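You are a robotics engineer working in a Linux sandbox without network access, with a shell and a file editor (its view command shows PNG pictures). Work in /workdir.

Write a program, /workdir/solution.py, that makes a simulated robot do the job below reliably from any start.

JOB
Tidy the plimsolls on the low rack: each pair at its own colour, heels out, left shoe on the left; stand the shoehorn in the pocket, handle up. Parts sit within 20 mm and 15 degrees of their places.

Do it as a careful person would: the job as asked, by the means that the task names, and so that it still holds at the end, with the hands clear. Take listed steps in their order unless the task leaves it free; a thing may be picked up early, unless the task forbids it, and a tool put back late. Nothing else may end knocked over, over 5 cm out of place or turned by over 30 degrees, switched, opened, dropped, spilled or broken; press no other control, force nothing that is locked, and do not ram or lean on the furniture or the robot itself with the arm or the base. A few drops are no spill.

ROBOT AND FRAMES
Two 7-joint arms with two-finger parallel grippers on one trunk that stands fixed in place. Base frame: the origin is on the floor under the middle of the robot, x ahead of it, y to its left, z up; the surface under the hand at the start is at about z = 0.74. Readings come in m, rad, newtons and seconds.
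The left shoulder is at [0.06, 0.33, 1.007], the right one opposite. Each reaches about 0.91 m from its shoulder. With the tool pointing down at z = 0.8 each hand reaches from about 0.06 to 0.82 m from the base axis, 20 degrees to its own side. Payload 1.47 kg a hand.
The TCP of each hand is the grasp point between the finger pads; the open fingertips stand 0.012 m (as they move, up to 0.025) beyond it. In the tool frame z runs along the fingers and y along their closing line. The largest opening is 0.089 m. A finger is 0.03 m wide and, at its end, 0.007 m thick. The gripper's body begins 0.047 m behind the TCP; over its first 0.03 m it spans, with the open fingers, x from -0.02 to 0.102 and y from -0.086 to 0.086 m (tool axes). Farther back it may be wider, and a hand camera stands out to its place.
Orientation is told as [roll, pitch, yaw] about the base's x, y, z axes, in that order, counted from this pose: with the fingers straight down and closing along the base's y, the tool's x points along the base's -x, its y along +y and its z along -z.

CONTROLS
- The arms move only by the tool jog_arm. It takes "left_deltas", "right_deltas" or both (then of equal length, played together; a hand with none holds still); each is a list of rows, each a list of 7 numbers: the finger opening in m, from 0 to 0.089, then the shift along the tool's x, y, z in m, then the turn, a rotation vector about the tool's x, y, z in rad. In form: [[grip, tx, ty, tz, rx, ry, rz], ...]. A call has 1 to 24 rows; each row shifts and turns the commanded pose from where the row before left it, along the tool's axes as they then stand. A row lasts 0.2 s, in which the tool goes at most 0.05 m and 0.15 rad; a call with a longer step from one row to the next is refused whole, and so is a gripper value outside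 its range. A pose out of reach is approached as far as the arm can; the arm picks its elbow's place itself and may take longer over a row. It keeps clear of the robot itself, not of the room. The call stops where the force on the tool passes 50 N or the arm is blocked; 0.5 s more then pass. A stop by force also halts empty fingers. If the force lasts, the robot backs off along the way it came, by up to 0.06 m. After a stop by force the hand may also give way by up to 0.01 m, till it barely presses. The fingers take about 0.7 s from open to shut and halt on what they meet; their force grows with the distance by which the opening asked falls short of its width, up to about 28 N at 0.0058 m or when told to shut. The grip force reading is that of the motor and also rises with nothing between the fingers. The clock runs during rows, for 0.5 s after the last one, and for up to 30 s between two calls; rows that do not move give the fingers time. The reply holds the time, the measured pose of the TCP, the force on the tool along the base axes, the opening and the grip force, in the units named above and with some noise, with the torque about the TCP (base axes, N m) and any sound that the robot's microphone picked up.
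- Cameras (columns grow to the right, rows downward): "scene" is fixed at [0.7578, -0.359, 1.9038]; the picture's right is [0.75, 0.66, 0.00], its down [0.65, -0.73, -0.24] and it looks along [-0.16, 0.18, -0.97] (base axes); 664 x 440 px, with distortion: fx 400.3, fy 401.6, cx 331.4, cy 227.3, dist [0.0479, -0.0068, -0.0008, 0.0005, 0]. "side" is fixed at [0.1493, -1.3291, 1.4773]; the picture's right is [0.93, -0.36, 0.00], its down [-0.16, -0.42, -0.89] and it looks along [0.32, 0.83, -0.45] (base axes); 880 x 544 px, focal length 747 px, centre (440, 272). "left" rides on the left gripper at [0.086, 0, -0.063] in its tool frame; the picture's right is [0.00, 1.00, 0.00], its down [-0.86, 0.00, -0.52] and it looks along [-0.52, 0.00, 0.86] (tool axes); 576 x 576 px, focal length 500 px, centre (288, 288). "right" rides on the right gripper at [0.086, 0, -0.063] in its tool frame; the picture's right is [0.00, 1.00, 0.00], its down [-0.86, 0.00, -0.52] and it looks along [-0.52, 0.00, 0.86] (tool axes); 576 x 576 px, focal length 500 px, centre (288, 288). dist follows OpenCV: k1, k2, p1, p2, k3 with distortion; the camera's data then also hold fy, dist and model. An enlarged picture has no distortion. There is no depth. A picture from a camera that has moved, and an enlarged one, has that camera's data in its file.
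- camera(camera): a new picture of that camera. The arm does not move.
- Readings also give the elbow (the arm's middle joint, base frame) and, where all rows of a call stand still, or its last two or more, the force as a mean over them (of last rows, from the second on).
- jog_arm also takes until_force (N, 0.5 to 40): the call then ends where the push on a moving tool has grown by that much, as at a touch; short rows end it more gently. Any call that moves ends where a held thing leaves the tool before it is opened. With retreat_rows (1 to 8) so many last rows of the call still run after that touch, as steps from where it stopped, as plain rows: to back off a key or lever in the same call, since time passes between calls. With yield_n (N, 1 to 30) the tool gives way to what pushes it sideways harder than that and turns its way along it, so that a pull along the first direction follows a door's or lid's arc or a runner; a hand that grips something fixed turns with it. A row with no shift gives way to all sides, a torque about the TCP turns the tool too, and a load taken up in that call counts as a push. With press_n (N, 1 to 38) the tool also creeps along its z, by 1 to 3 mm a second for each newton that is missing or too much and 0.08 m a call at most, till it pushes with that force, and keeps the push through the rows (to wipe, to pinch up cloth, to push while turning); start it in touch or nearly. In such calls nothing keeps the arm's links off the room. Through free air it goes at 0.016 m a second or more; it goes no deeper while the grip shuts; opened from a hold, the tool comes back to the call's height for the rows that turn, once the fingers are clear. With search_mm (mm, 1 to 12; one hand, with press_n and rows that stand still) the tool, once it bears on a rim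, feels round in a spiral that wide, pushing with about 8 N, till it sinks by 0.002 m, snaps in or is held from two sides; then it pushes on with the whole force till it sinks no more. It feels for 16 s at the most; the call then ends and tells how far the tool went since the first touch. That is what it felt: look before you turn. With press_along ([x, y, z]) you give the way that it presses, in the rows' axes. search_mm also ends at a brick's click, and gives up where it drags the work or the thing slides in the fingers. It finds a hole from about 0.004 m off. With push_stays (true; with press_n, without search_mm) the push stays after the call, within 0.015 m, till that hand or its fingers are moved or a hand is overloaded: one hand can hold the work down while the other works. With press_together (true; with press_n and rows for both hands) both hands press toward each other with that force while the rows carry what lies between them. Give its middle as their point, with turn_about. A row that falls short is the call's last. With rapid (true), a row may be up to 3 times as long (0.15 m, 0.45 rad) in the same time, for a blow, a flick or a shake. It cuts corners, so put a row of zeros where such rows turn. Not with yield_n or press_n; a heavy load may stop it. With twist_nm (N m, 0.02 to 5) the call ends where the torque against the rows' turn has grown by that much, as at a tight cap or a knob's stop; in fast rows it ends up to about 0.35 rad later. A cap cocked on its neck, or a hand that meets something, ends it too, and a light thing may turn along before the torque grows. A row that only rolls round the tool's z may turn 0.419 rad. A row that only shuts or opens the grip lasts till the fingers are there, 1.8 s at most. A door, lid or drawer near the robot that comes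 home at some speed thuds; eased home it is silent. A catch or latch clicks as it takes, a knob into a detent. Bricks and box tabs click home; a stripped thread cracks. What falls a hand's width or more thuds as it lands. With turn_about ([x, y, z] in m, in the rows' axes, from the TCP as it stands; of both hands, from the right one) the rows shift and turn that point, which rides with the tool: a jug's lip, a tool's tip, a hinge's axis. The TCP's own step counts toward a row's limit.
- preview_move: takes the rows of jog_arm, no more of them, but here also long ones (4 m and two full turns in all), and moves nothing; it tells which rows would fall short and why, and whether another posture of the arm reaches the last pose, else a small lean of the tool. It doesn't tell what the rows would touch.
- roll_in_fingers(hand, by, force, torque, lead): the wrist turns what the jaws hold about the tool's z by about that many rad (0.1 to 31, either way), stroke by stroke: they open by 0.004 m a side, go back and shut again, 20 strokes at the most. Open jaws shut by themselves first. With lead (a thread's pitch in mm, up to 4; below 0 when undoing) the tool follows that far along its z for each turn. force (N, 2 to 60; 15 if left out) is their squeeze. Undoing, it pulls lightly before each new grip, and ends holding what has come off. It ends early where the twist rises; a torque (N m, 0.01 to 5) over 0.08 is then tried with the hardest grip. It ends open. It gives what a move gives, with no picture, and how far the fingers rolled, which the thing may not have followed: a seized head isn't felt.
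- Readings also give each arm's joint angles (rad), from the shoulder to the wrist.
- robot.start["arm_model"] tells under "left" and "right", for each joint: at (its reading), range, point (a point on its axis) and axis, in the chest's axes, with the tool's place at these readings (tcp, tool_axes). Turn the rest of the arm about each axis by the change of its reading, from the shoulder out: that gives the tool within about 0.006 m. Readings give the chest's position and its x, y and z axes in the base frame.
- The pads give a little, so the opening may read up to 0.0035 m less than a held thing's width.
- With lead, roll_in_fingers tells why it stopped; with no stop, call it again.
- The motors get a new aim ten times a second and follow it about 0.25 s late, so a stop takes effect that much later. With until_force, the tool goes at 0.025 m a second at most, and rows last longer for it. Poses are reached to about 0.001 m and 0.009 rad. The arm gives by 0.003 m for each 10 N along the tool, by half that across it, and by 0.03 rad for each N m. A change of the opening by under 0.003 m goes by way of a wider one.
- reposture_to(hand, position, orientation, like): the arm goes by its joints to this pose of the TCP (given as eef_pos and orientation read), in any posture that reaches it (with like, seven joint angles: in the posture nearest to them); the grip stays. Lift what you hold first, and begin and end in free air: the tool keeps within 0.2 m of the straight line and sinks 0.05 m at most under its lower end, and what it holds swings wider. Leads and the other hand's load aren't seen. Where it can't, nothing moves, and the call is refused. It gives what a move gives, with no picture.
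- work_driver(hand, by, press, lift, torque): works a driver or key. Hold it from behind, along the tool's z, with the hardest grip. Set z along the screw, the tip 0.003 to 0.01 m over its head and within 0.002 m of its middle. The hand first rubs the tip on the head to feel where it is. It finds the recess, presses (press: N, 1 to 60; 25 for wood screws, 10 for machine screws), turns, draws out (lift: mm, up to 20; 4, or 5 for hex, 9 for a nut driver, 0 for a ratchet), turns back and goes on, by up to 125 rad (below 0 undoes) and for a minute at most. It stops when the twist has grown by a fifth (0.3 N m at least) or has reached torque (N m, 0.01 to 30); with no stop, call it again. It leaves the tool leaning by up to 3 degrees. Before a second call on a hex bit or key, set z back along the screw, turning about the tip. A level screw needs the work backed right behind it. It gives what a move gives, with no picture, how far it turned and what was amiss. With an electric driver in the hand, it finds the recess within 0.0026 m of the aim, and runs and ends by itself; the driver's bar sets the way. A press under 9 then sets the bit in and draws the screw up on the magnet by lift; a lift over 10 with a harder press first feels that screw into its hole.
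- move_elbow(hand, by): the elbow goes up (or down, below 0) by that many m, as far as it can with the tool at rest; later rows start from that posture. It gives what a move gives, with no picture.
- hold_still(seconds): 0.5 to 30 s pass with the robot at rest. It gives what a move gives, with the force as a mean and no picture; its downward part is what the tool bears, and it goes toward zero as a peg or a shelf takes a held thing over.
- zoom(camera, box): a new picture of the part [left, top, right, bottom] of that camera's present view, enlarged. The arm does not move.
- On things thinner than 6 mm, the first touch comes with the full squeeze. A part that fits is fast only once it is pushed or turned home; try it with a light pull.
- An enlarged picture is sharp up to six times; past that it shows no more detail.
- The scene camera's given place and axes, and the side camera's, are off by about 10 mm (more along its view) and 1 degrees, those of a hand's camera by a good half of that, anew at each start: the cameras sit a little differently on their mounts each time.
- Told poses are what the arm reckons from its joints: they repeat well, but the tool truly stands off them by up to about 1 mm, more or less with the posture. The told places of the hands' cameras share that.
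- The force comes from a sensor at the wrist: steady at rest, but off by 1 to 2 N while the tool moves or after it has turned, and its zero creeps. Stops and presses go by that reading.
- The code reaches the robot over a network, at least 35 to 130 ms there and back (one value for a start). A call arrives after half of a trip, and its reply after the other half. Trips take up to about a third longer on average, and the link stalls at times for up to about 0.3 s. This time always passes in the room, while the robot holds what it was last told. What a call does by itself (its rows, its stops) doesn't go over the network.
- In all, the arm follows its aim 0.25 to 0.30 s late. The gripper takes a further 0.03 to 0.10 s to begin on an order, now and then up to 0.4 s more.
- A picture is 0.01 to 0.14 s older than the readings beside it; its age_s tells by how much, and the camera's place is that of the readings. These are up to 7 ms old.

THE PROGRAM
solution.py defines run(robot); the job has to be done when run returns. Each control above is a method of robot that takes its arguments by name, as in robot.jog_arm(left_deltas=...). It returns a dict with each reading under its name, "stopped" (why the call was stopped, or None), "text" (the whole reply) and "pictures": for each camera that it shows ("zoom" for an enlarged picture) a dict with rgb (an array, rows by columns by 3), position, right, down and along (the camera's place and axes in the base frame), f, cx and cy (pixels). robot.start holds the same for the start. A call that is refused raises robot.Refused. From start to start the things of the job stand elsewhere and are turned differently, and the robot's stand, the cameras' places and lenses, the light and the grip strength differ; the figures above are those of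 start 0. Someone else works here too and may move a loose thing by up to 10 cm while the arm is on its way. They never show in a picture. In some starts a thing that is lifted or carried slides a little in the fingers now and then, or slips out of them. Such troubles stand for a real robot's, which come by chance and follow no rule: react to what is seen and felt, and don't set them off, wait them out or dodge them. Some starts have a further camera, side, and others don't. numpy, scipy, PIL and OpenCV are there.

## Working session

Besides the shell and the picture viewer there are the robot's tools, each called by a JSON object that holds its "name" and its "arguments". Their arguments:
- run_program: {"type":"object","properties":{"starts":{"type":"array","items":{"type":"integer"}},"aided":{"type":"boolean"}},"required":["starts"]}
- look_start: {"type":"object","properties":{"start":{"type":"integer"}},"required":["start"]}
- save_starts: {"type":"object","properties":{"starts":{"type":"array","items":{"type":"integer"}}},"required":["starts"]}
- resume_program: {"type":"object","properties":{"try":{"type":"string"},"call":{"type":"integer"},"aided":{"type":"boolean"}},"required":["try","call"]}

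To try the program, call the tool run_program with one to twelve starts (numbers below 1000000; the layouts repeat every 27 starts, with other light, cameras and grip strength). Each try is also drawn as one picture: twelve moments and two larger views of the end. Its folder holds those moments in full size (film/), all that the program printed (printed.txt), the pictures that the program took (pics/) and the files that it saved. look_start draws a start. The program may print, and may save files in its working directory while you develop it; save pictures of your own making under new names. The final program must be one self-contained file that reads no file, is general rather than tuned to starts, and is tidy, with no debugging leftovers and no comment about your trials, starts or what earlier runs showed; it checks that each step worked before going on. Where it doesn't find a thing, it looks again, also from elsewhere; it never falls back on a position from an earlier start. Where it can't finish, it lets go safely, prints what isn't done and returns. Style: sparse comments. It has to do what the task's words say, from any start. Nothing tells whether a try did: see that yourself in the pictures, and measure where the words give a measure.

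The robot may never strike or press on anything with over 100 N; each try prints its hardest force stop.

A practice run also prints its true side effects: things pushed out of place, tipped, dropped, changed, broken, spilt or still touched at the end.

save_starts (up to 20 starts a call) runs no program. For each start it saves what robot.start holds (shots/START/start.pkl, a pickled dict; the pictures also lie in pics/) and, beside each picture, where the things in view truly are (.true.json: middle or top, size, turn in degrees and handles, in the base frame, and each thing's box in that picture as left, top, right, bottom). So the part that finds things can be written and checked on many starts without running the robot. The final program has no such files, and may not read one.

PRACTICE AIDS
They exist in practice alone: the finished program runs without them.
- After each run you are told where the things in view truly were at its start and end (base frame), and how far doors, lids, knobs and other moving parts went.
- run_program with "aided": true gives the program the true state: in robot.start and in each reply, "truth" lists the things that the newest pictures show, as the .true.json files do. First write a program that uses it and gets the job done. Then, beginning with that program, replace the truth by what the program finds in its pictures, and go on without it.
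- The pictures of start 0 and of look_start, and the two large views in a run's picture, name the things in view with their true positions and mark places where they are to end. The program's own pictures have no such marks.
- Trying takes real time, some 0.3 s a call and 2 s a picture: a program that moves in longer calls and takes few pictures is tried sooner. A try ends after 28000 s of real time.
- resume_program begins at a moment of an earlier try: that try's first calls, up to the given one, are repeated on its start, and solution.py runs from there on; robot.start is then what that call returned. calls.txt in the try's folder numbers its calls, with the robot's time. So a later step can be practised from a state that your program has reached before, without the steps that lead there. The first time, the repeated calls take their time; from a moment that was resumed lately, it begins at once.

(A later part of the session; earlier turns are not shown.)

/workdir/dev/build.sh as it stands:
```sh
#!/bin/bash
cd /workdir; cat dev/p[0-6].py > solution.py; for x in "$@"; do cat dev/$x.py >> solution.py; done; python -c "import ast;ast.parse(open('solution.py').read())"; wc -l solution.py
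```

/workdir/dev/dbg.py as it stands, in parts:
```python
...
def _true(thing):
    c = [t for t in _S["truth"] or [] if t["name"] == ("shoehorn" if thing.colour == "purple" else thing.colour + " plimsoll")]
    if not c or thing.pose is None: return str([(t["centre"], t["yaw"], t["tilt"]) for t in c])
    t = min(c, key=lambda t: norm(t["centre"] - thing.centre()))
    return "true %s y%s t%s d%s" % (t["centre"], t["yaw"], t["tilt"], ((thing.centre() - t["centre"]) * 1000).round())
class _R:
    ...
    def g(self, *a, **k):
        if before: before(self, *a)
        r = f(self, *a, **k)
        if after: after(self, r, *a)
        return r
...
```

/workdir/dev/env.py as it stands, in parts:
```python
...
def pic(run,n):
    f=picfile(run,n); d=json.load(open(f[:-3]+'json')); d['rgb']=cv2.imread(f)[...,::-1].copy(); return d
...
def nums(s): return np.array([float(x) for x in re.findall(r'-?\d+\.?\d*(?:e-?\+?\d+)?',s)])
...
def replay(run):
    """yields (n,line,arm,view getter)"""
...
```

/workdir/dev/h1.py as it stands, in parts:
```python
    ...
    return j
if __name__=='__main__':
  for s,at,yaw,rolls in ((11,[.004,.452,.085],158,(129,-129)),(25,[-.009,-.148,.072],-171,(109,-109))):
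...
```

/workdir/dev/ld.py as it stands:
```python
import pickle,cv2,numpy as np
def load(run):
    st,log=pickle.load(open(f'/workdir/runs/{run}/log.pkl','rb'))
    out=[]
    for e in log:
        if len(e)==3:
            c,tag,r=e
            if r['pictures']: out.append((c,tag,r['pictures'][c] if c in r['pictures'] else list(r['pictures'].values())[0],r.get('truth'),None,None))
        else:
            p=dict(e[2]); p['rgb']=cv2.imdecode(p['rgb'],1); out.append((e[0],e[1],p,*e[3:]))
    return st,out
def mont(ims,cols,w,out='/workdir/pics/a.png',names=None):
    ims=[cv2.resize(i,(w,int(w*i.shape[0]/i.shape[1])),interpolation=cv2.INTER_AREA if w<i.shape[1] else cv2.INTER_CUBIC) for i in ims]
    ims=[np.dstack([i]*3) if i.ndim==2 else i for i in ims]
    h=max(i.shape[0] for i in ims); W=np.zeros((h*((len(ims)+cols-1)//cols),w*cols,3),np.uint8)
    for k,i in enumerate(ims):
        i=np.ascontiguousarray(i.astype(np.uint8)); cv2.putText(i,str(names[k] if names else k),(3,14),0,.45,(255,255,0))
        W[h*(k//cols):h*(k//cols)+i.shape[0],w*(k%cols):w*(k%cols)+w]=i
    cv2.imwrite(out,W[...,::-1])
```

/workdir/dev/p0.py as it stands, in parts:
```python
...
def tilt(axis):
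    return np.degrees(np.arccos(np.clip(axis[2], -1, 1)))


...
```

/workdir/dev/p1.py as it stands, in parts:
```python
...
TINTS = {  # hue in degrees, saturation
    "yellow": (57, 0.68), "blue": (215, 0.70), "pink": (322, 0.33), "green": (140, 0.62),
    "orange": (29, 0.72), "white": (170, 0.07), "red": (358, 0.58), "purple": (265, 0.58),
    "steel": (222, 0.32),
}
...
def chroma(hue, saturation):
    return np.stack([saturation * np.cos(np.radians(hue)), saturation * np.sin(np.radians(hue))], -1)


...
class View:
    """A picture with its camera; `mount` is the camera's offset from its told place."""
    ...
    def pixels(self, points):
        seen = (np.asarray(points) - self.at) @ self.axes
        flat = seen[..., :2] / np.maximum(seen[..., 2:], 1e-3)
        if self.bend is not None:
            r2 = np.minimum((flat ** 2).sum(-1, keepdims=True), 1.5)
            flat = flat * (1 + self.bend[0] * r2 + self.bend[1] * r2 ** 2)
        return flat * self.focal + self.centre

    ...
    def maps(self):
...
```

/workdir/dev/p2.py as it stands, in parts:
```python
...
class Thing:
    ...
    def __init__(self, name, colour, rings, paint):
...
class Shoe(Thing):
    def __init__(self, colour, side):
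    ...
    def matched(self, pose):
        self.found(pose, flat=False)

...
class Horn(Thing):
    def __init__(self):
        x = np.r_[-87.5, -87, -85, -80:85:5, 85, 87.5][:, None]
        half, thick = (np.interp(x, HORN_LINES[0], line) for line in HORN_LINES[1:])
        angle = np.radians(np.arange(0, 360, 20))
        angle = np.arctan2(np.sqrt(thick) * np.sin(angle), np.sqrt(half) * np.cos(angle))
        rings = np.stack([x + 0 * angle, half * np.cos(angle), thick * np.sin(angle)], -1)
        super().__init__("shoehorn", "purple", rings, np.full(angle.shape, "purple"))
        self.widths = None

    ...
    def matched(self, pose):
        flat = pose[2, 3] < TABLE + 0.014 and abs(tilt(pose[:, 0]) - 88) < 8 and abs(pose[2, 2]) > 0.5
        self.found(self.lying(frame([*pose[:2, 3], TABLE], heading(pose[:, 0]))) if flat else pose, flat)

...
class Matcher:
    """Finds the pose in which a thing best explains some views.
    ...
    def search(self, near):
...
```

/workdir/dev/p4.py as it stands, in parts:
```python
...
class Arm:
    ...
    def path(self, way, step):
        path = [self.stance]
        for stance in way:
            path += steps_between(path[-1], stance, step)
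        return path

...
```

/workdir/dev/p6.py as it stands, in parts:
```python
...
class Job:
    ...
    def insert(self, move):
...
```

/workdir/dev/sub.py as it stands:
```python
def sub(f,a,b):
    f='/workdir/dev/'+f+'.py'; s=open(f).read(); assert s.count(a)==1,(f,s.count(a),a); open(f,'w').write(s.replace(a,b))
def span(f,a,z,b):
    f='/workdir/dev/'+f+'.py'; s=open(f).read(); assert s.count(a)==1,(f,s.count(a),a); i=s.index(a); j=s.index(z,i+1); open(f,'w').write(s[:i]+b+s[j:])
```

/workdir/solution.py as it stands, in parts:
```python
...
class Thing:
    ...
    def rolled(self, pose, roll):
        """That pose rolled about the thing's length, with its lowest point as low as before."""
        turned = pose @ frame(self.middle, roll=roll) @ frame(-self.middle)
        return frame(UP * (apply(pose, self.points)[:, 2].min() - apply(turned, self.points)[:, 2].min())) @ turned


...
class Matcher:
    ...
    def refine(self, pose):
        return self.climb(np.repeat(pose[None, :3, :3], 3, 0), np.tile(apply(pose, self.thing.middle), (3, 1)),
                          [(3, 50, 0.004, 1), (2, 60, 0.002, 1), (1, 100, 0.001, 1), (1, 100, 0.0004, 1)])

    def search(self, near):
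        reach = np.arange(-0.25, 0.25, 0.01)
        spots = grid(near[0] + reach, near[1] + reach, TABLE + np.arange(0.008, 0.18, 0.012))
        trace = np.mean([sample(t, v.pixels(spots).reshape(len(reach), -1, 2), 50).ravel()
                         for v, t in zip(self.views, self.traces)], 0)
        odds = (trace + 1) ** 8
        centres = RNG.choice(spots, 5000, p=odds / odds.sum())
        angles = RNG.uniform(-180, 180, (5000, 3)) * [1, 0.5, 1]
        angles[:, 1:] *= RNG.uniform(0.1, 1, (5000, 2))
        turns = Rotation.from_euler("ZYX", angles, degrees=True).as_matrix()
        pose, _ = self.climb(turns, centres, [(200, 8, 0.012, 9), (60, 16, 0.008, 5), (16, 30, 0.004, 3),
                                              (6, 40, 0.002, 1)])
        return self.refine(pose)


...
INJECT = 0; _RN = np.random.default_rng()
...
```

View /workdir/pics/a.png

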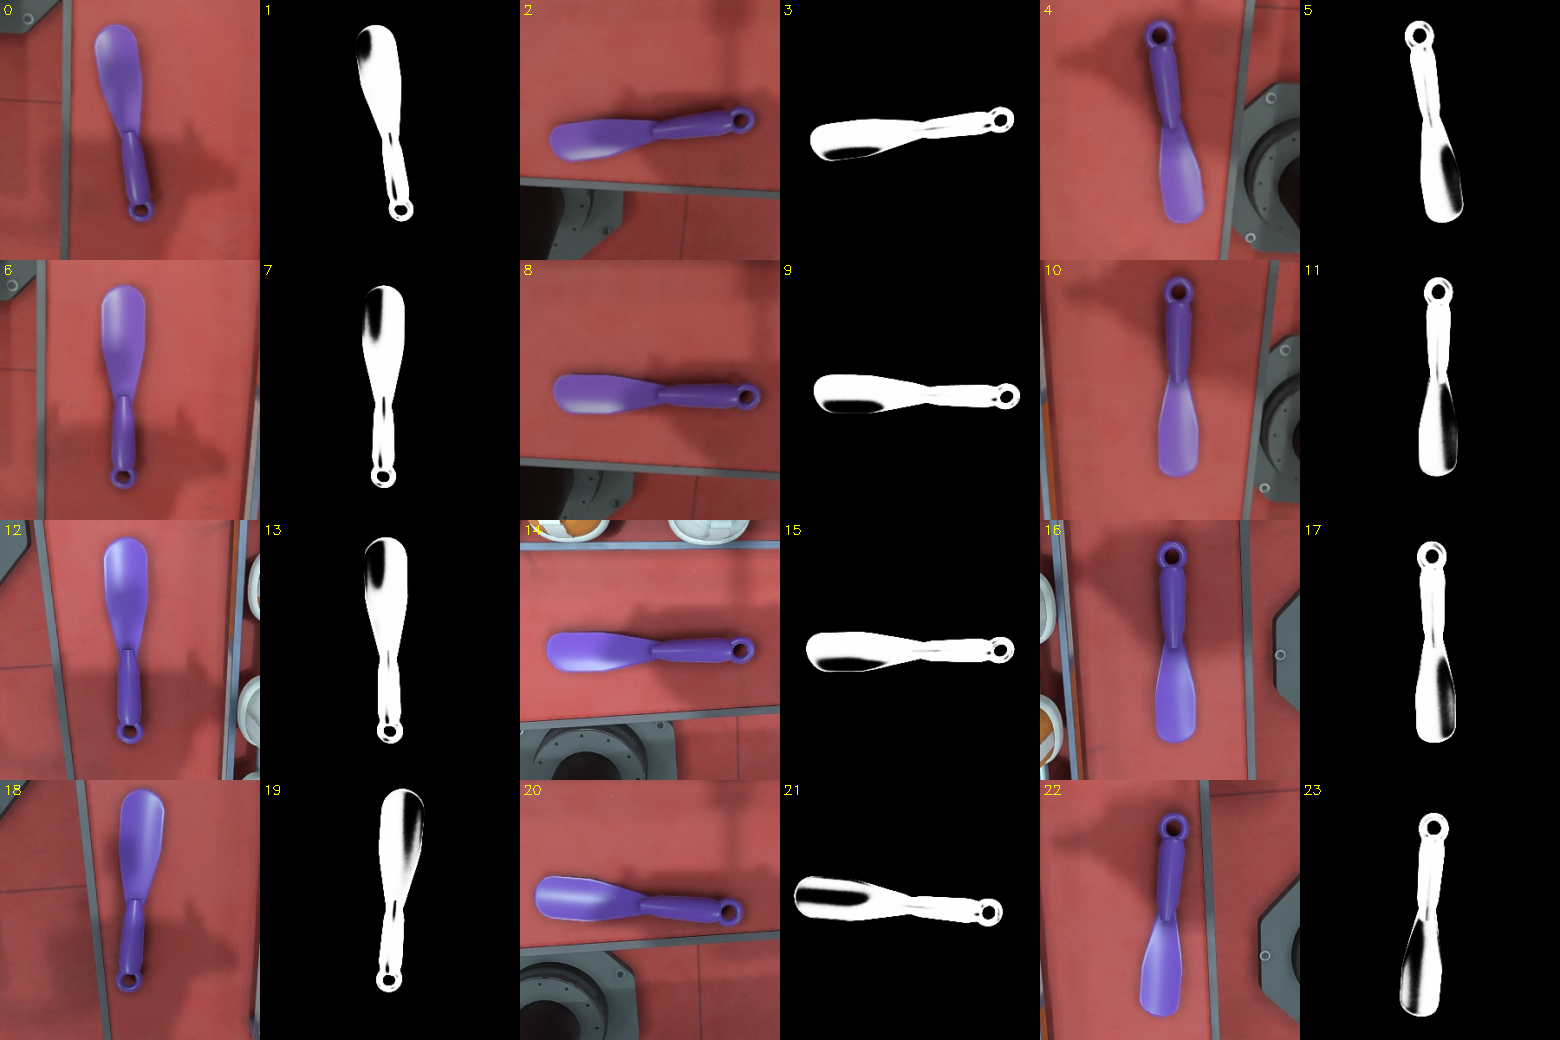

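```bash
cd /workdir && sed -n 1,48p dev/p1.py; grep -n "def maps" -A28 dev/p1.py; grep -n "purple" dev/p3.py; awk '{n=substr($2,2)+0} n>=120 && n<=134' runs/019_start11/trace.txt | sed 's/ j \[[^]]*\]//' | cut -c1-150
```

```text
# ---------------------------------------------------------------- pictures

COLOURS = ("yellow", "blue", "pink", "green", "orange", "white")
TINTS = {  # hue in degrees, saturation
    "yellow": (57, 0.68), "blue": (215, 0.70), "pink": (322, 0.33), "green": (140, 0.62),
    "orange": (29, 0.72), "white": (170, 0.07), "red": (358, 0.58), "purple": (265, 0.58),
    "steel": (222, 0.32),
}
GLYPHS = {  # outlines in percent of the label
    "L": [[(34.5, 8), (51.3, 8), (51.3, 78), (68.5, 78), (68.5, 92), (34.5, 92)]],
    "R": [[(30.3, 8), (59, 8), (67, 12), (70.5, 23), (69.5, 42), (62.5, 48), (69, 54), (70, 62),
           (70, 92), (53.7, 92), (53.5, 56), (46.8, 53), (46.8, 92), (30.3, 92)],
          [(46.8, 22.5), (54.4, 24), (54.4, 38), (46.8, 39.5)]],
}
Letter = namedtuple("Letter", "side at span paper around")


def chroma(hue, saturation):
    return np.stack([saturation * np.cos(np.radians(hue)), saturation * np.sin(np.radians(hue))], -1)


def tints(rgb):
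    """Soft membership of each pixel in each of the TINTS."""
    hsv = cv2.cvtColor(np.float32(rgb), cv2.COLOR_RGB2HSV)
    centres = np.float32([chroma(*t) for t in TINTS.values()])
    near = 2 * np.tensordot(centres, chroma(hsv[..., 0], hsv[..., 1]), (1, 2))
    near -= (centres ** 2).sum(1)[:, None, None]
    weights = np.exp(np.maximum(near - near.max(0), -0.3) / 0.015)
    return dict(zip(TINTS, weights / weights.sum(0)))


def sample(image, pixels, outside=None):
    edge = cv2.BORDER_REPLICATE if outside is None else cv2.BORDER_CONSTANT
    return cv2.remap(image, np.float32(pixels), None, cv2.INTER_LINEAR,
                     borderMode=edge, borderValue=outside or 0)


def blob_frame(mask):
    """Affine map from a round blob of unit spread to this one."""
    m = cv2.moments(mask)
    spread, axes = np.linalg.eigh(np.array([[m["mu20"], m["mu11"]], [m["mu11"], m["mu02"]]]) / m["m00"])
    out = np.eye(3)
    out[:2, :2] = axes * np.sqrt(np.maximum(spread, 0.01)) @ axes.T
    out[:2, 2] = m["m10"] / m["m00"], m["m01"] / m["m00"]
    return out


class Glyph:
121:    def maps(self):
122-        rgb = cv2.GaussianBlur(self.rgb, (0, 0), 0.8)
123-        maps = tints(rgb)
124-        grey = maps["white"] + maps["steel"]
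125-        light = rgb.max(2) / np.float32(np.percentile(rgb.max(2), 80))
126-        maps["dark"] = np.clip((0.30 + 0.25 * grey - light) / 0.15, 0, 1)
127-        maps["white"] = maps["white"] * (1 - maps["dark"])
128-        return {name: np.uint8(255 * m) for name, m in maps.items()}
129-
130-    @cached_property
131-    def letters(self):
132-        grey = cv2.GaussianBlur(np.float32(self.rgb.max(2)), (0, 0), 0.6)
133-        paper = cv2.morphologyEx(grey, cv2.MORPH_CLOSE, np.ones((31, 31)))
134-        _, blobs, boxes, _ = cv2.connectedComponentsWithStats(np.uint8((grey < 0.62 * paper) & (paper > 45)))
135-        found = []
136-        for i, (x, y, w, h, area) in enumerate(boxes):
137-            if not 35 < area < 9000 or max(w, h) > 190:
138-                continue
139-            corner = max(x - 30, 0), max(y - 30, 0)
140-            window = slice(corner[1], y + h + 30), slice(corner[0], x + w + 30)
141-            blob = blob_frame(np.uint8(blobs[window] == i))
142-            if np.linalg.cond(blob[:2, :2]) > 7 or not 6 < area / np.linalg.det(blob) < 12.3:
143-                continue
144-            matches = [m for m in (glyph.match(grey[window], blob) for glyph in ALPHABET) if m]
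145-            if matches:
146-                _, side, at, span = max(matches, key=lambda m: m[0])
147-                at = at + corner
148-                found.append(Letter(side, at, span,
149-                                    self.tint_at(at + grid([-0.34, 0.34], [-0.3, -0.1, 0.1, 0.3]) @ span.T),
133:def purple_patches(view, site):
136:    flat = sample(view.maps["purple"], view.pixels(apply(site, grid(xs, ys, [0.008]))).reshape(len(xs), -1, 2), 0)
 1797 #120     repo r 0 [ 0.3  -0.5   1.06] [61. -0.  0.] w 0.0888 F [-0.1, 0.4, -0.4] 
 1803 #122     jog_ r 24 [ 0.407 -0.342  0.953] [-106.   -0.   -2.] w 0.0355 F [0.2, 0.1, -0.5] 
 1804 #123     jog_ r 3 [ 0.416 -0.328  0.943] [-90.   0.  -2.] w 0.0355 F [0.3, 0.3, -0.3] 
 1804 #124   confirm shoehorn True true [0.413, -0.297, 0.756] y-180.0 t93 d[ 1.  1. -3.] mid 0.82 max 0.82@84
 1806 #125     jog_ r 4 [ 0.416 -0.329  0.831] [-90.   0.  -2.] w 0.0355 F [-0.1, 0.2, -0.2] 
 1810 #126     jog_ r 16 [ 0.415 -0.329  0.77 ] [-90.   0.  -2.] w 0.0355 F [-0.2, -0.2, 0.1] 
 1810 #127   confirm shoehorn True true [0.413, -0.297, 0.756] y-180.0 t93 d[ 1.  1. -3.] mid 0.74 max 0.75@83
 1811 #128     jog_ r 1 [ 0.415 -0.329  0.77 ] [-90.   0.  -2.] w 0.0168 F [-0.2, -0.1, 0.0] 
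 1813 #129     jog_ r 3 [ 0.416 -0.329  0.83 ] [-90.   0.  -2.] w 0.0168 F [0.0, 0.3, -0.3] 
 1815 #130     jog_ r 9 [ 0.366 -0.379  0.944] [-91.  -2.  35.] w 0.0168 F [0.2, -0.1, 0.0] 
 1817 #131     jog_ r 5 [ 0.4   -0.379  0.841] [-91.  -2.  35.] w 0.016 F [-0.4, 0.2, 0.2] 
 1818 #132     jog_ r 16 [ 0.401 -0.379  0.835] [-91.  -2.  35.] w 0.0 F [0.2, 0.1, -0.4] stopped in row 3 (right hand): the held thing left the tool;
 1818 #132 !! STOP stopped in row 3 (right hand): the held thing left the tool; the commanded pose is now the
 1819 #133     jog_ r 1 [ 0.401 -0.379  0.835] [-91.  -2.  35.] w 0.036 F [-0.1, 0.1, -0.3] 
 1820 #134     jog_ r 1 [ 0.4   -0.378  0.865] [-91.  -2.  35.] w 0.036 F [0.0, 0.0, -0.2] 
```

```bash
cd /workdir && cat > dev/h6.py <<'E'
from env import *
def cases(runs):
    for run in runs:
        L=list(replay(run))
        for i,(n,l,arm,gv) in enumerate(L):
            if 'search shoehorn' in l:
                x=nums(l); yield run,n,arm,x[:3],x[3:6],x[-1],L[i+1][1]
RUNS=sorted(os.path.basename(p) for p in glob.glob('/workdir/runs/01[24]_*'))
if __name__=='__main__':
  seen=set()
  for run,n,arm,spot,c,sc,nx in cases(RUNS):
    if c[2]>.76 or sc<.6 or (run,n>300) in seen: continue
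    seen.add((run,n>300)); out=[]
    for k in (4,2,0):
        v=View(pic(run,n-k),arm.mount); m=np.uint8(v.maps['red']<60); _,lab=cv2.connectedComponents(m); x,y=v.pixels(c).astype(int)
        m=cv2.erode(np.uint8(lab==lab[y,x]),np.ones((7,7)))>0
        if not 500<m.sum()<12000: continue
        hsv=cv2.cvtColor(np.float32(cv2.GaussianBlur(v.rgb,(0,0),.8)),cv2.COLOR_RGB2HSV); g=m&(v.maps['purple']<50)
        out.append('%d%% '%(100*g.sum()/m.sum())+(str(np.percentile(hsv[g],[5,50],0)[:,:2].T.round(2).tolist()) if g.sum()>20 else ''))
    print(run,n,np.median(hsv[m],0).round(2),out[-2:])
E
python dev/h6.py
```

```text
012_start10 35 [254.48   0.56 125.  ] ['20% [[235.29, 242.11], [0.26, 0.31]]', '5% [[237.69, 244.65], [0.27, 0.35]]']
012_start10 433 [252.67   0.49 186.  ] ['22% [[236.25, 244.07], [0.26, 0.33]]', '19% [[241.13, 246.76], [0.32, 0.37]]']
012_start12 34 [253.6    0.56 145.  ] ['19% [[236.54, 242.95], [0.27, 0.34]]', '11% [[236.47, 243.1], [0.27, 0.34]]']
012_start12 415 [252.29   0.51 184.  ] ['21% [[236.47, 243.0], [0.26, 0.33]]', '13% [[238.56, 245.37], [0.3, 0.36]]']
012_start22 35 [258.33   0.54 129.  ] ['13% [[248.37, 252.0], [0.24, 0.31]]', '6% [[246.86, 251.49], [0.21, 0.3]]']
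012_start22 429 [258.16   0.5  139.  ] ['13% [[248.57, 252.0], [0.24, 0.3]]', '2% [[253.68, 254.48], [0.32, 0.34]]']
012_start25 63 [357.19   0.49 118.  ] ['6% [[243.38, 245.45], [0.36, 0.39]]', '11% [[236.07, 242.57], [0.3, 0.36]]']
012_start25 391 [251.16   0.53 166.  ] ['10% [[235.0, 240.94], [0.3, 0.35]]', '16% [[232.36, 241.82], [0.28, 0.35]]']
012_start26 34 [258.91   0.5  186.  ] ['11% [[252.79, 255.24], [0.3, 0.32]]', '10% [[246.15, 252.38], [0.18, 0.26]]']
012_start26 409 [259.33   0.51 176.  ] ['20% [[246.67, 252.63], [0.18, 0.28]]', '12% [[247.03, 253.0], [0.18, 0.26]]']
012_start6 34 [257.37   0.51 151.  ] ['6% [[250.82, 252.79], [0.32, 0.34]]', '13% [[240.0, 247.66], [0.18, 0.28]]']
012_start6 350 [256.92   0.47 167.  ] ['13% [[247.66, 250.8], [0.27, 0.32]]', '5% [[251.79, 253.0], [0.32, 0.34]]']
014_start11 35 [257.73   0.53 165.  ] ['4% [[241.67, 248.74], [0.19, 0.28]]', '5% [[244.09, 250.48], [0.2, 0.3]]']
014_start11 401 [257.25   0.45 187.  ] ['18% [[241.67, 248.4], [0.17, 0.25]]', '17% [[245.88, 252.79], [0.27, 0.32]]']
014_start15 34 [260.     0.47 171.  ] ['15% [[247.62, 253.33], [0.18, 0.27]]', '12% [[247.06, 253.85], [0.18, 0.28]]']
014_start15 622 [259.69   0.44 178.  ] ['19% [[247.06, 253.75], [0.18, 0.27]]', '19% [[251.79, 256.07], [0.28, 0.32]]']
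014_start19 37 [253.47   0.56 154.  ] ['7% [[235.29, 242.11], [0.26, 0.33]]', '8% [[235.57, 243.69], [0.26, 0.34]]']
014_start19 402 [252.5    0.51 183.  ] ['15% [[233.75, 241.09], [0.25, 0.31]]', '6% [[245.81, 247.5], [0.37, 0.39]]']
014_start24 36 [252.95   0.54 173.  ] ['4% [[243.8, 245.19], [0.37, 0.39]]', '0% [[240.87, 243.97], [0.33, 0.37]]']
014_start24 525 [251.2   0.5 204. ] ['19% [[236.47, 243.85], [0.3, 0.36]]', '10% [[244.39, 246.21], [0.36, 0.39]]']
014_start4 34 [257.14   0.56 134.  ] ['6% [[246.82, 250.71], [0.27, 0.34]]', '0% [[248.57, 249.47], [0.33, 0.36]]']
014_start4 459 [257.35   0.47 180.  ] ['19% [[238.29, 247.83], [0.18, 0.28]]', '14% [[250.17, 253.0], [0.3, 0.33]]']
014_start52 34 [252.37   0.55 165.  ] ['6% [[240.0, 243.29], [0.31, 0.36]]', '12% [[234.68, 243.38], [0.27, 0.35]]']
014_start52 456 [251.86   0.53 164.  ] ['8% [[238.95, 242.86], [0.3, 0.35]]', '2% [[244.8, 246.67], [0.37, 0.39]]']
```

```bash
cd /workdir && python - <<'E'
import sys; sys.path.insert(0,'dev')
from sub import *
sub('p1','''def tints(rgb):
    """Soft membership of each pixel in each of the TINTS."""
    hsv = cv2.cvtColor(np.float32(rgb), cv2.COLOR_RGB2HSV)
    centres = np.float32([chroma(*t) for t in TINTS.values()])
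    near = 2 * np.tensordot(centres, chroma(hsv[..., 0], hsv[..., 1]), (1, 2))''','''def hue_and_saturation(rgb):
    return cv2.split(cv2.cvtColor(np.float32(rgb), cv2.COLOR_RGB2HSV))[:2]


def tints(rgb):
    """Soft membership of each pixel in each of the TINTS."""
    centres = np.float32([chroma(*t) for t in TINTS.values()])
    near = 2 * np.tensordot(centres, chroma(*hue_and_saturation(rgb)), (1, 2))''')
sub('p1','''        return {name: np.uint8(255 * m)''','''        hue, saturation = hue_and_saturation(rgb)
        glare = (abs(hue - 252) < 18) & (saturation > 0.15) & (light > 0.8) & (cv2.blur(maps["purple"], (41, 41)) > 0.1)
        maps["glossy purple"] = np.maximum(maps["purple"], glare)
        return {name: np.uint8(255 * m)''')
sub('p2','''super().__init__("shoehorn", "purple", rings, np.full(angle.shape, "purple"))''','''super().__init__("shoehorn", "glossy purple", rings, np.full(angle.shape, "glossy purple"))''')
sub('dbg','thing.colour == "purple"','thing.name == "shoehorn"')
E
cat > dev/h7.py <<'E'
from h6 import *
ims=[]
for run,n,arm,spot,c,sc,nx in cases(RUNS[int(sys.argv[1])::2]):
    if n<100 or sc<.5: continue
    vs=[View(pic(run,n-k),arm.mount) for k in (4,2,0)]; h=Horn(); P,s=Matcher(h,vs).search(spot); h.matched(P)
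    print(run[4:],n,sc,'->',round(s,2),((P[:3,3]-c)*1000).round(),P[2,3].round(3),'t',round(tilt(P[:,2])),h.flat,'|',nx[-20:])
E
export OMP_NUM_THREADS=1; (python dev/h7.py 0 > /tmp/a1.txt 2>&1 & python dev/h7.py 1 > /tmp/a2.txt 2>&1; wait); cat /tmp/a1.txt /tmp/a2.txt
```

```text
start10 433 0.75 -> 0.87 [-0.  1. -1.] 0.743 t 10 True | 0 t88 d[-1. -1.  0.]
start10 463 0.58 -> 0.59 [ 0. -0.  0.] 0.838 t 86 False | 0 t12 d[-2. -2.  0.]
start10 489 0.88 -> 0.9 [ 0. -1. -1.] 0.744 t 6 True | 0 t88 d[-2. -0.  0.]
start10 519 0.62 -> 0.62 [-1. -1.  0.] 0.837 t 84 False | 0 t11 d[-1.  1. -1.]
start10 540 0.86 -> 0.85 [-0. -1. -1.] 0.745 t 24 True | 0 t88 d[-1. -1.  0.]
start22 429 0.84 -> 0.9 [-0. -0. -1.] 0.745 t 10 True | 0 t88 d[ 0. -1.  0.]
start26 409 0.79 -> 0.84 [ 0. -1. -1.] 0.746 t 15 True | 0 t88 d[-1. -0.  0.]
start26 430 0.84 -> 0.88 [-0. -0.  0.] 0.745 t 2 True | 0 t88 d[-0. -2.  0.]
start11 401 0.76 -> 0.88 [-1. -1. -1.] 0.744 t 15 True | 0 t88 d[ 2. -0.  0.]
start19 402 0.83 -> 0.89 [-0. -0. -0.] 0.746 t 175 True | 0 t88 d[-1.  0.  0.]
start19 424 0.52 -> 0.54 [0. 1. 2.] 0.84 t 93 False | .0 t3 d[-2.  0. -1.]
start19 439 0.52 -> 0.54 [-0.  1.  0.] 0.84 t 94 False | .0 t3 d[-1. -1.  1.]
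start19 459 0.84 -> 0.89 [-1. -1. -1.] 0.745 t 3 True | 0 t88 d[-0.  1.  0.]
start4 459 0.76 -> 0.85 [-0. -1. -0.] 0.744 t 169 True | 0 t88 d[-0.  0.  0.]
start12 415 0.77 -> 0.88 [-1. -1. -1.] 0.745 t 3 True | 0 t88 d[ 1. -0.  0.]
start12 438 0.82 -> 0.9 [-0.  0.  0.] 0.746 t 7 True | 0 t88 d[ 1. -1.  0.]
start25 391 0.84 -> 0.89 [-1. -1.  0.] 0.746 t 4 True | 0 t88 d[ 1. -0.  0.]
start25 412 0.86 -> 0.88 [-1. -0. -1.] 0.745 t 166 True | 67.0 t88 d[1. 1. 0.]
start25 441 0.57 -> 0.59 [-0.  0.  0.] 0.839 t 86 False | 06.0 t11 d[1. 1. 1.]
start25 461 0.84 -> 0.87 [ 0.  1. -1.] 0.746 t 14 True | 60.0 t88 d[0. 0. 0.]
start6 350 0.81 -> 0.88 [-1.  1. -1.] 0.744 t 3 True | 0 t88 d[-1. -2.  0.]
start6 371 0.8 -> 0.87 [-1. -1. -2.] 0.744 t 9 True | 0 t88 d[-1. -1.  0.]
start6 390 0.83 -> 0.87 [-0. -0. -1.] 0.746 t 13 True | 4 F [0.1, 0.9, 0.2] 
start6 396 0.85 -> 0.86 [-1. -1.  1.] 0.748 t 23 True | 0 t88 d[-1. -0.  0.]
start15 622 0.75 -> 0.82 [ 0. -0. -0.] 0.745 t 15 True | 0 t88 d[-1. -0.  0.]
start15 644 0.73 -> 0.85 [-2. -2. -9.] 0.745 t 20 True | 0 t88 d[ 1. -0.  7.]
start15 663 0.71 -> 0.85 [ -6.  -5. -11.] 0.744 t 10 True | 10.0 t88 d[5. 4. 8.]
start15 677 0.75 -> 0.85 [ 0. -1. -0.] 0.746 t 20 True | 0 t88 d[-1. -1.  0.]
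start24 525 0.76 -> 0.89 [-0.  1. -1.] 0.745 t 8 True | 0 t88 d[ 1. -1.  0.]
start24 546 0.7 -> 0.84 [ -3.   0. -11.] 0.745 t 158 True | 0 t88 d[ 3. -2.  9.]
start24 565 0.67 -> 0.88 [ 5. 10. -8.] 0.744 t 8 True | 88 d[ -5. -11.   0.]
start24 575 0.77 -> 0.88 [-0. -1.  0.] 0.744 t 8 True | 0 t88 d[-0. -1.  0.]
start24 596 0.81 -> 0.89 [ 0. -1.  0.] 0.744 t 9 True | 0 t88 d[ 0. -1.  0.]
start52 456 0.88 -> 0.92 [-0. -0.  0.] 0.744 t 5 True | 0 t88 d[ 2. -0.  0.]
start52 478 0.78 -> 0.72 [-0.  5.  7.] 0.751 t 104 False | F [-0.1, 0.5, -0.5] 
start52 485 0.82 -> 0.86 [-1. -0.  1.] 0.745 t 5 True | 55.0 t88 d[2. 0. 0.]
start52 506 0.87 -> 0.88 [-0. -0.  1.] 0.745 t 10 True | 14.0 t88 d[2. 1. 0.]
```

```bash
cd /workdir && python - <<'E'
import sys; sys.path.insert(0,'dev')
from sub import *
sub('p2','''        return self.refine(pose)
''','''        return max((self.refine(self.thing.rolled(pose, roll)) for roll in (0, 90)), key=lambda fit: fit[1])
''')
E
export OMP_NUM_THREADS=1; (python dev/g7.py 0 5 13 25 > /tmp/a1.txt 2>&1 & python dev/g7.py 8 17 21 26 > /tmp/a2.txt 2>&1; wait); cat /tmp/a1.txt /tmp/a2.txt | cut -c1-200; dev/build.sh; grep -c "INJECT\|_log" solution.py
```

```text
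0 16 True r_rrrrlll_lll_llr_rr 256 22 horn [-0.193 -0.299] -70 relay right (0.032, 0, 0, 0) 77 [-0.17 -0.3 ] -89 final right (0.058, 0, 48, 0) 133
5 16 True r_rrrllll_lll_llr_rr 256 21 horn [-0.197 -0.405] -80 final right (0.058, 0, 48, 0) 132
13 16 True l_llr_lrlllll_llr_rl 358 21 horn [-0.156 -0.314] -100 final right (0.058, 0, 48, 0) 120
25 17 True l_llr_lrrrr_rrr_rrl_ll 401 20 horn [-0.204 -0.14 ] -97 relay right (0.032, 0, 0, 0) 159 [-0.2 -0. ] 90 final left (0.058, 0, 48, 0) 130
8 16 True r_rrrllll_lll_llr_rr 247 20 horn [-0.195 -0.276] -86 final right (0.058, 0, 48, 0) 117
17 17 True r_rrl_rllll_lll_llr_rr 437 25 horn [-0.213 -0.351] -95 final right (0.058, 0, 48, 0) 125
21 16 True r_rrrrlll_lll_llr_rr 247 18 horn [-0.145 -0.315] -88 relay right (0.032, 0, 0, 0) 88 [-0.18 -0.35] -90 final right (0.058, 0, 48, 0) 124
26 17 True l_llllr_rlr_rrr_rrl_ll 450 22 horn [-0.151 -0.436] -92 relay right (0.032, 0, 0, 22) 224 [-0.2 -0.1] -91 final left (0.058, 0, 48, 0) 242
1462 solution.py
0
```

{"name": "run_program", "arguments": {"starts": [1085,2114,3060,4036,5065,6011,7065,8012]}}

```text
start 1085: the program ran to its end; ended at 628 s after 360 calls; force stops 0; side effects: none; picture: runs/020_start1085/film.png
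truly, at the start (base frame, m): low plimsoll rack middle [0.573, 0.062, 0.806], turned -91.0 degrees; yellow plimsoll middle [0.57, 0.199, 0.819], turned 1.0 degrees; yellow plimsoll middle [0.559, -0.317, 0.819], turned 178.0 degrees; blue plimsoll middle [0.565, 0.293, 0.819], turned 178.0 degrees; blue plimsoll middle [0.569, 0.371, 0.819], turned 177.0 degrees; pink plimsoll middle [0.569, 0.545, 0.819], turned -178.0 degrees; pink plimsoll middle [0.565, -0.051, 0.819], turned -2.0 degrees; green plimsoll middle [0.557, -0.395, 0.819], turned -179.0 degrees; green plimsoll middle [0.575, 0.465, 0.819], turned 1.0 degrees; orange plimsoll middle [0.56, -0.223, 0.819], turned 179.0 degrees; orange plimsoll middle [0.563, -0.145, 0.819], turned 177.0 degrees; white plimsoll middle [0.565, 0.029, 0.818], turned 178.0 degrees; white plimsoll middle [0.569, 0.121, 0.819], turned -3.0 degrees; shoehorn middle [0.363, -0.328, 0.747], turned -80.0 degrees
truly, at the end (base frame, m): low plimsoll rack middle [0.573, 0.062, 0.806], turned -91.0 degrees; yellow plimsoll middle [0.574, 0.548, 0.819], turned 0.0 degrees; yellow plimsoll middle [0.573, 0.465, 0.819], turned -2.0 degrees; blue plimsoll middle [0.57, 0.372, 0.819], turned 0.0 degrees; blue plimsoll middle [0.571, 0.294, 0.819], turned -2.0 degrees; pink plimsoll middle [0.567, 0.2, 0.819], turned -1.0 degrees; pink plimsoll middle [0.568, 0.122, 0.819], turned -3.0 degrees; green plimsoll middle [0.566, 0.032, 0.819], turned 0.0 degrees; green plimsoll middle [0.563, -0.051, 0.819], turned -3.0 degrees; orange plimsoll middle [0.561, -0.144, 0.819], turned 0.0 degrees; orange plimsoll middle [0.56, -0.223, 0.819], turned -2.0 degrees; white plimsoll middle [0.56, -0.316, 0.818], turned 0.0 degrees; white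 plimsoll middle [0.558, -0.397, 0.819], turned -1.0 degrees; shoehorn middle [0.56, -0.47, 0.839], turned -94.0 degrees
All plimsolls and the shoehorn are in place.

start 2114: the program ran to its end; ended at 607 s after 366 calls; force stops 0; side effects: none; picture: runs/020_start2114/film.png
truly, at the start (base frame, m): low plimsoll rack middle [0.545, 0.077, 0.806], turned -89.0 degrees; yellow plimsoll middle [0.536, 0.214, 0.819], turned 3.0 degrees; yellow plimsoll middle [0.546, -0.302, 0.819], turned -180.0 degrees; blue plimsoll middle [0.528, 0.308, 0.819], turned -179.0 degrees; blue plimsoll middle [0.529, 0.386, 0.819], turned 179.0 degrees; pink plimsoll middle [0.522, 0.56, 0.819], turned -176.0 degrees; pink plimsoll middle [0.541, -0.036, 0.819], turned 0.0 degrees; green plimsoll middle [0.547, -0.38, 0.819], turned -176.0 degrees; green plimsoll middle [0.53, 0.48, 0.819], turned 3.0 degrees; orange plimsoll middle [0.543, -0.208, 0.819], turned -179.0 degrees; orange plimsoll middle [0.543, -0.13, 0.819], turned 179.0 degrees; white plimsoll middle [0.538, 0.044, 0.818], turned -180.0 degrees; white plimsoll middle [0.538, 0.136, 0.819], turned -1.0 degrees; shoehorn middle [0.349, -0.193, 0.747], turned -86.0 degrees
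truly, at the end (base frame, m): low plimsoll rack middle [0.545, 0.077, 0.806], turned -89.0 degrees; yellow plimsoll middle [0.527, 0.561, 0.819], turned 3.0 degrees; yellow plimsoll middle [0.527, 0.48, 0.819], turned 1.0 degrees; blue plimsoll middle [0.53, 0.387, 0.819], turned 3.0 degrees; blue plimsoll middle [0.533, 0.308, 0.819], turned 0.0 degrees; pink plimsoll middle [0.535, 0.213, 0.819], turned 2.0 degrees; pink plimsoll middle [0.535, 0.136, 0.819], turned 0.0 degrees; green plimsoll middle [0.537, 0.045, 0.819], turned 2.0 degrees; green plimsoll middle [0.541, -0.036, 0.819], turned 0.0 degrees; orange plimsoll middle [0.54, -0.128, 0.819], turned 2.0 degrees; orange plimsoll middle [0.543, -0.208, 0.819], turned 1.0 degrees; white plimsoll middle [0.545, -0.301, 0.818], turned 2.0 degrees; white plimsoll middle [0.547, -0.382, 0.819], turned 1.0 degrees; shoehorn middle [0.555, -0.456, 0.839], turned -85.0 degrees
All plimsolls and the shoehorn are in place.

start 3060: the program ran to its end; ended at 677 s after 399 calls; force stops 0; side effects: none; picture: runs/020_start3060/film.png
truly, at the start (base frame, m): low plimsoll rack middle [0.676, -0.008, 0.806], turned -93.0 degrees; yellow plimsoll middle [0.677, 0.129, 0.819], turned -1.0 degrees; yellow plimsoll middle [0.65, -0.386, 0.819], turned 176.0 degrees; blue plimsoll middle [0.675, 0.223, 0.819], turned 177.0 degrees; blue plimsoll middle [0.682, 0.301, 0.819], turned 175.0 degrees; pink plimsoll middle [0.687, 0.475, 0.819], turned 180.0 degrees; pink plimsoll middle [0.664, -0.12, 0.819], turned -4.0 degrees; green plimsoll middle [0.646, -0.464, 0.819], turned 180.0 degrees; green plimsoll middle [0.69, 0.395, 0.819], turned -1.0 degrees; orange plimsoll middle [0.653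, -0.292, 0.819], turned 177.0 degrees; orange plimsoll middle [0.659, -0.215, 0.819], turned 175.0 degrees; white plimsoll middle [0.667, -0.041, 0.818], turned 176.0 degrees; white plimsoll middle [0.674, 0.051, 0.819], turned -5.0 degrees; shoehorn middle [0.492, -0.187, 0.747], turned -78.0 degrees
truly, at the end (base frame, m): low plimsoll rack middle [0.676, -0.008, 0.806], turned -93.0 degrees; yellow plimsoll middle [0.69, 0.475, 0.819], turned -2.0 degrees; yellow plimsoll middle [0.684, 0.393, 0.819], turned -4.0 degrees; blue plimsoll middle [0.682, 0.303, 0.819], turned -1.0 degrees; blue plimsoll middle [0.678, 0.223, 0.819], turned -4.0 degrees; pink plimsoll middle [0.673, 0.129, 0.819], turned -2.0 degrees; pink plimsoll middle [0.668, 0.055, 0.819], turned -4.0 degrees; green plimsoll middle [0.666, -0.036, 0.819], turned -1.0 degrees; green plimsoll middle [0.664, -0.125, 0.819], turned -3.0 degrees; orange plimsoll middle [0.654, -0.212, 0.819], turned -2.0 degrees; orange plimsoll middle [0.652, -0.292, 0.819], turned -3.0 degrees; white plimsoll middle [0.648, -0.384, 0.818], turned -2.0 degrees; white plimsoll middle [0.646, -0.465, 0.819], turned -3.0 degrees; shoehorn middle [0.649, -0.54, 0.839], turned -97.0 degrees
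All plimsolls and the shoehorn are in place.

start 4036: the program ran to its end; ended at 623 s after 367 calls; force stops 0; side effects: none; picture: runs/020_start4036/film.png
truly, at the start (base frame, m): low plimsoll rack middle [0.562, 0.198, 0.806], turned -91.0 degrees; yellow plimsoll middle [0.559, 0.335, 0.819], turned 1.0 degrees; yellow plimsoll middle [0.548, -0.181, 0.819], turned 178.0 degrees; blue plimsoll middle [0.554, 0.429, 0.819], turned 178.0 degrees; blue plimsoll middle [0.558, 0.507, 0.819], turned 177.0 degrees; pink plimsoll middle [0.558, 0.681, 0.819], turned -178.0 degrees; pink plimsoll middle [0.553, 0.085, 0.819], turned -2.0 degrees; green plimsoll middle [0.546, -0.259, 0.819], turned -179.0 degrees; green plimsoll middle [0.564, 0.601, 0.819], turned 1.0 degrees; orange plimsoll middle [0.548, -0.087, 0.819], turned 179.0 degrees; orange plimsoll middle [0.552, -0.009, 0.819], turned 177.0 degrees; white plimsoll middle [0.554, 0.165, 0.818], turned 178.0 degrees; white plimsoll middle [0.558, 0.257, 0.819], turned -3.0 degrees; shoehorn middle [0.394, -0.102, 0.747], turned -100.0 degrees
truly, at the end (base frame, m): low plimsoll rack middle [0.562, 0.198, 0.806], turned -91.0 degrees; yellow plimsoll middle [0.563, 0.682, 0.819], turned 0.0 degrees; yellow plimsoll middle [0.563, 0.601, 0.819], turned -2.0 degrees; blue plimsoll middle [0.559, 0.509, 0.819], turned 0.0 degrees; blue plimsoll middle [0.56, 0.429, 0.819], turned -2.0 degrees; pink plimsoll middle [0.556, 0.333, 0.819], turned -1.0 degrees; pink plimsoll middle [0.555, 0.257, 0.819], turned -2.0 degrees; green plimsoll middle [0.555, 0.165, 0.819], turned 0.0 degrees; green plimsoll middle [0.553, 0.085, 0.819], turned -3.0 degrees; orange plimsoll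 middle [0.551, -0.009, 0.819], turned 1.0 degrees; orange plimsoll middle [0.549, -0.087, 0.819], turned -2.0 degrees; white plimsoll middle [0.548, -0.183, 0.818], turned 1.0 degrees; white plimsoll middle [0.547, -0.262, 0.819], turned -1.0 degrees; shoehorn middle [0.556, -0.335, 0.838], turned -81.0 degrees; scrubbing brush middle [0.437, -0.78, 0.782], turned -10.0 degrees
All plimsolls and the shoehorn are in place.

start 5065: the program ran to its end; ended at 599 s after 353 calls; force stops 0; side effects: none; picture: runs/020_start5065/film.png
truly, at the start (base frame, m): low plimsoll rack middle [0.523, -0.077, 0.806], turned -93.0 degrees; yellow plimsoll middle [0.525, 0.06, 0.819], turned -2.0 degrees; yellow plimsoll middle [0.495, -0.455, 0.819], turned 176.0 degrees; blue plimsoll middle [0.524, 0.155, 0.819], turned 176.0 degrees; blue plimsoll middle [0.531, 0.232, 0.819], turned 175.0 degrees; pink plimsoll middle [0.537, 0.406, 0.819], turned 179.0 degrees; pink plimsoll middle [0.51, -0.189, 0.819], turned -4.0 degrees; green plimsoll middle [0.49, -0.533, 0.819], turned 179.0 degrees; green plimsoll middle [0.54, 0.326, 0.819], turned -1.0 degrees; orange plimsoll middle [0.499, -0.361, 0.819], turned 177.0 degrees; orange plimsoll middle [0.505, -0.283, 0.819], turned 175.0 degrees; white plimsoll middle [0.514, -0.109, 0.818], turned 176.0 degrees; white plimsoll middle [0.521, -0.017, 0.819], turned -5.0 degrees; shoehorn middle [0.318, -0.221, 0.747], turned -79.0 degrees
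truly, at the end (base frame, m): low plimsoll rack middle [0.523, -0.077, 0.806], turned -93.0 degrees; yellow plimsoll middle [0.542, 0.408, 0.819], turned -2.0 degrees; yellow plimsoll middle [0.538, 0.326, 0.819], turned -4.0 degrees; blue plimsoll middle [0.53, 0.232, 0.819], turned -2.0 degrees; blue plimsoll middle [0.528, 0.155, 0.819], turned -4.0 degrees; pink plimsoll middle [0.521, 0.059, 0.819], turned -3.0 degrees; pink plimsoll middle [0.517, -0.018, 0.819], turned -5.0 degrees; green plimsoll middle [0.514, -0.108, 0.819], turned -2.0 degrees; green plimsoll middle [0.507, -0.192, 0.819], turned -5.0 degrees; orange plimsoll middle [0.503, -0.282, 0.819], turned -3.0 degrees; orange plimsoll middle [0.5, -0.362, 0.819], turned -5.0 degrees; white plimsoll middle [0.493, -0.455, 0.818], turned -2.0 degrees; white plimsoll middle [0.491, -0.536, 0.819], turned -5.0 degrees; shoehorn middle [0.488, -0.608, 0.839], turned -96.0 degrees
All plimsolls and the shoehorn are in place.

start 6011: the program ran to its end; ended at 663 s after 387 calls; force stops 0; side effects: none; picture: runs/020_start6011/film.png
truly, at the start (base frame, m): low plimsoll rack middle [0.592, 0.174, 0.806], turned -88.0 degrees; yellow plimsoll middle [0.582, 0.311, 0.819], turned 4.0 degrees; yellow plimsoll middle [0.597, -0.205, 0.819], turned -179.0 degrees; blue plimsoll middle [0.572, 0.405, 0.819], turned -179.0 degrees; blue plimsoll middle [0.573, 0.483, 0.819], turned 180.0 degrees; pink plimsoll middle [0.564, 0.657, 0.819], turned -176.0 degrees; pink plimsoll middle [0.589, 0.061, 0.819], turned 1.0 degrees; green plimsoll middle [0.599, -0.283, 0.819], turned -176.0 degrees; green plimsoll middle [0.573, 0.577, 0.819], turned 4.0 degrees; orange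 plimsoll middle [0.593, -0.111, 0.819], turned -178.0 degrees; orange plimsoll middle [0.592, -0.033, 0.819], turned 180.0 degrees; white plimsoll middle [0.586, 0.141, 0.818], turned -179.0 degrees; white plimsoll middle [0.585, 0.233, 0.819], turned 0.0 degrees; shoehorn middle [0.384, -0.173, 0.747], turned -95.0 degrees
truly, at the end (base frame, m): low plimsoll rack middle [0.592, 0.174, 0.806], turned -88.0 degrees; yellow plimsoll middle [0.568, 0.658, 0.819], turned 4.0 degrees; yellow plimsoll middle [0.571, 0.578, 0.819], turned 1.0 degrees; blue plimsoll middle [0.573, 0.484, 0.819], turned 3.0 degrees; blue plimsoll middle [0.578, 0.405, 0.819], turned 1.0 degrees; pink plimsoll middle [0.579, 0.309, 0.819], turned 3.0 degrees; pink plimsoll middle [0.583, 0.232, 0.819], turned 1.0 degrees; green plimsoll middle [0.584, 0.142, 0.819], turned 3.0 degrees; green plimsoll middle [0.588, 0.061, 0.819], turned 1.0 degrees; orange plimsoll middle [0.59, -0.032, 0.819], turned 4.0 degrees; orange plimsoll middle [0.595, -0.111, 0.819], turned 2.0 degrees; white plimsoll middle [0.593, -0.206, 0.818], turned 1.0 degrees; white plimsoll middle [0.602, -0.285, 0.819], turned 1.0 degrees; shoehorn middle [0.605, -0.358, 0.839], turned -85.0 degrees
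All plimsolls and the shoehorn are in place.

start 7065: the program ran to its end; ended at 687 s after 408 calls; force stops 0; side effects: none; picture: runs/020_start7065/film.png
truly, at the start (base frame, m): low plimsoll rack middle [0.615, 0.115, 0.806], turned -92.0 degrees; yellow plimsoll middle [0.614, 0.252, 0.819], turned -1.0 degrees; yellow plimsoll middle [0.593, -0.264, 0.819], turned 177.0 degrees; blue plimsoll middle [0.612, 0.346, 0.819], turned 177.0 degrees; blue plimsoll middle [0.617, 0.424, 0.819], turned 176.0 degrees; pink plimsoll middle [0.621, 0.598, 0.819], turned -180.0 degrees; pink plimsoll middle [0.604, 0.002, 0.819], turned -3.0 degrees; green plimsoll middle [0.589, -0.342, 0.819], turned -180.0 degrees; green plimsoll middle [0.625, 0.518, 0.819], turned 0.0 degrees; orange plimsoll middle [0.595, -0.17, 0.819], turned 178.0 degrees; orange plimsoll middle [0.6, -0.092, 0.819], turned 176.0 degrees; white plimsoll middle [0.606, 0.082, 0.818], turned 177.0 degrees; white plimsoll middle [0.612, 0.174, 0.819], turned -4.0 degrees; shoehorn middle [0.45, -0.176, 0.747], turned -92.0 degrees
truly, at the end (base frame, m): low plimsoll rack middle [0.615, 0.115, 0.806], turned -92.0 degrees; yellow plimsoll middle [0.624, 0.599, 0.819], turned 0.0 degrees; yellow plimsoll middle [0.619, 0.516, 0.819], turned -3.0 degrees; blue plimsoll middle [0.619, 0.425, 0.819], turned -1.0 degrees; blue plimsoll middle [0.616, 0.345, 0.819], turned -4.0 degrees; pink plimsoll middle [0.611, 0.249, 0.819], turned -2.0 degrees; pink plimsoll middle [0.61, 0.172, 0.819], turned -3.0 degrees; green plimsoll middle [0.605, 0.084, 0.819], turned -1.0 degrees; green plimsoll middle [0.603, 0.001, 0.819], turned -4.0 degrees; orange plimsoll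 middle [0.598, -0.091, 0.819], turned 0.0 degrees; orange plimsoll middle [0.595, -0.169, 0.819], turned -2.0 degrees; white plimsoll middle [0.594, -0.265, 0.818], turned -1.0 degrees; white plimsoll middle [0.591, -0.345, 0.819], turned -2.0 degrees; shoehorn middle [0.597, -0.418, 0.839], turned -95.0 degrees
All plimsolls and the shoehorn are in place.

start 8012: the program ran to its end; ended at 660 s after 405 calls; force stops 0; side effects: none; picture: runs/020_start8012/film.png
truly, at the start (base frame, m): low plimsoll rack middle [0.617, 0.07, 0.806], turned -90.0 degrees; yellow plimsoll middle [0.613, 0.207, 0.819], turned 1.0 degrees; yellow plimsoll middle [0.607, -0.309, 0.819], turned 179.0 degrees; blue plimsoll middle [0.608, 0.301, 0.819], turned 179.0 degrees; blue plimsoll middle [0.611, 0.379, 0.819], turned 177.0 degrees; pink plimsoll middle [0.609, 0.553, 0.819], turned -178.0 degrees; pink plimsoll middle [0.61, -0.043, 0.819], turned -2.0 degrees; green plimsoll middle [0.605, -0.387, 0.819], turned -178.0 degrees; green plimsoll middle [0.616, 0.473, 0.819], turned 1.0 degrees; orange plimsoll middle [0.606, -0.215, 0.819], turned 180.0 degrees; orange plimsoll middle [0.609, -0.137, 0.819], turned 177.0 degrees; white plimsoll middle [0.61, 0.037, 0.818], turned 178.0 degrees; white plimsoll middle [0.613, 0.129, 0.819], turned -3.0 degrees; shoehorn middle [0.41, -0.09, 0.747], turned -96.0 degrees
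truly, at the end (base frame, m): low plimsoll rack middle [0.617, 0.07, 0.806], turned -90.0 degrees; yellow plimsoll middle [0.616, 0.556, 0.819], turned 1.0 degrees; yellow plimsoll middle [0.613, 0.474, 0.819], turned -1.0 degrees; blue plimsoll middle [0.613, 0.38, 0.819], turned 0.0 degrees; blue plimsoll middle [0.61, 0.3, 0.819], turned -2.0 degrees; pink plimsoll middle [0.61, 0.205, 0.819], turned -1.0 degrees; pink plimsoll middle [0.611, 0.129, 0.819], turned -2.0 degrees; green plimsoll middle [0.609, 0.038, 0.819], turned 0.0 degrees; green plimsoll middle [0.607, -0.043, 0.819], turned -2.0 degrees; orange plimsoll middle [0.608, -0.136, 0.819], turned 0.0 degrees; orange plimsoll middle [0.606, -0.215, 0.819], turned -1.0 degrees; white plimsoll middle [0.604, -0.308, 0.818], turned 1.0 degrees; white plimsoll middle [0.607, -0.39, 0.819], turned -1.0 degrees; shoehorn middle [0.597, -0.464, 0.838], turned -107.0 degrees
All plimsolls and the shoehorn are in place.
```

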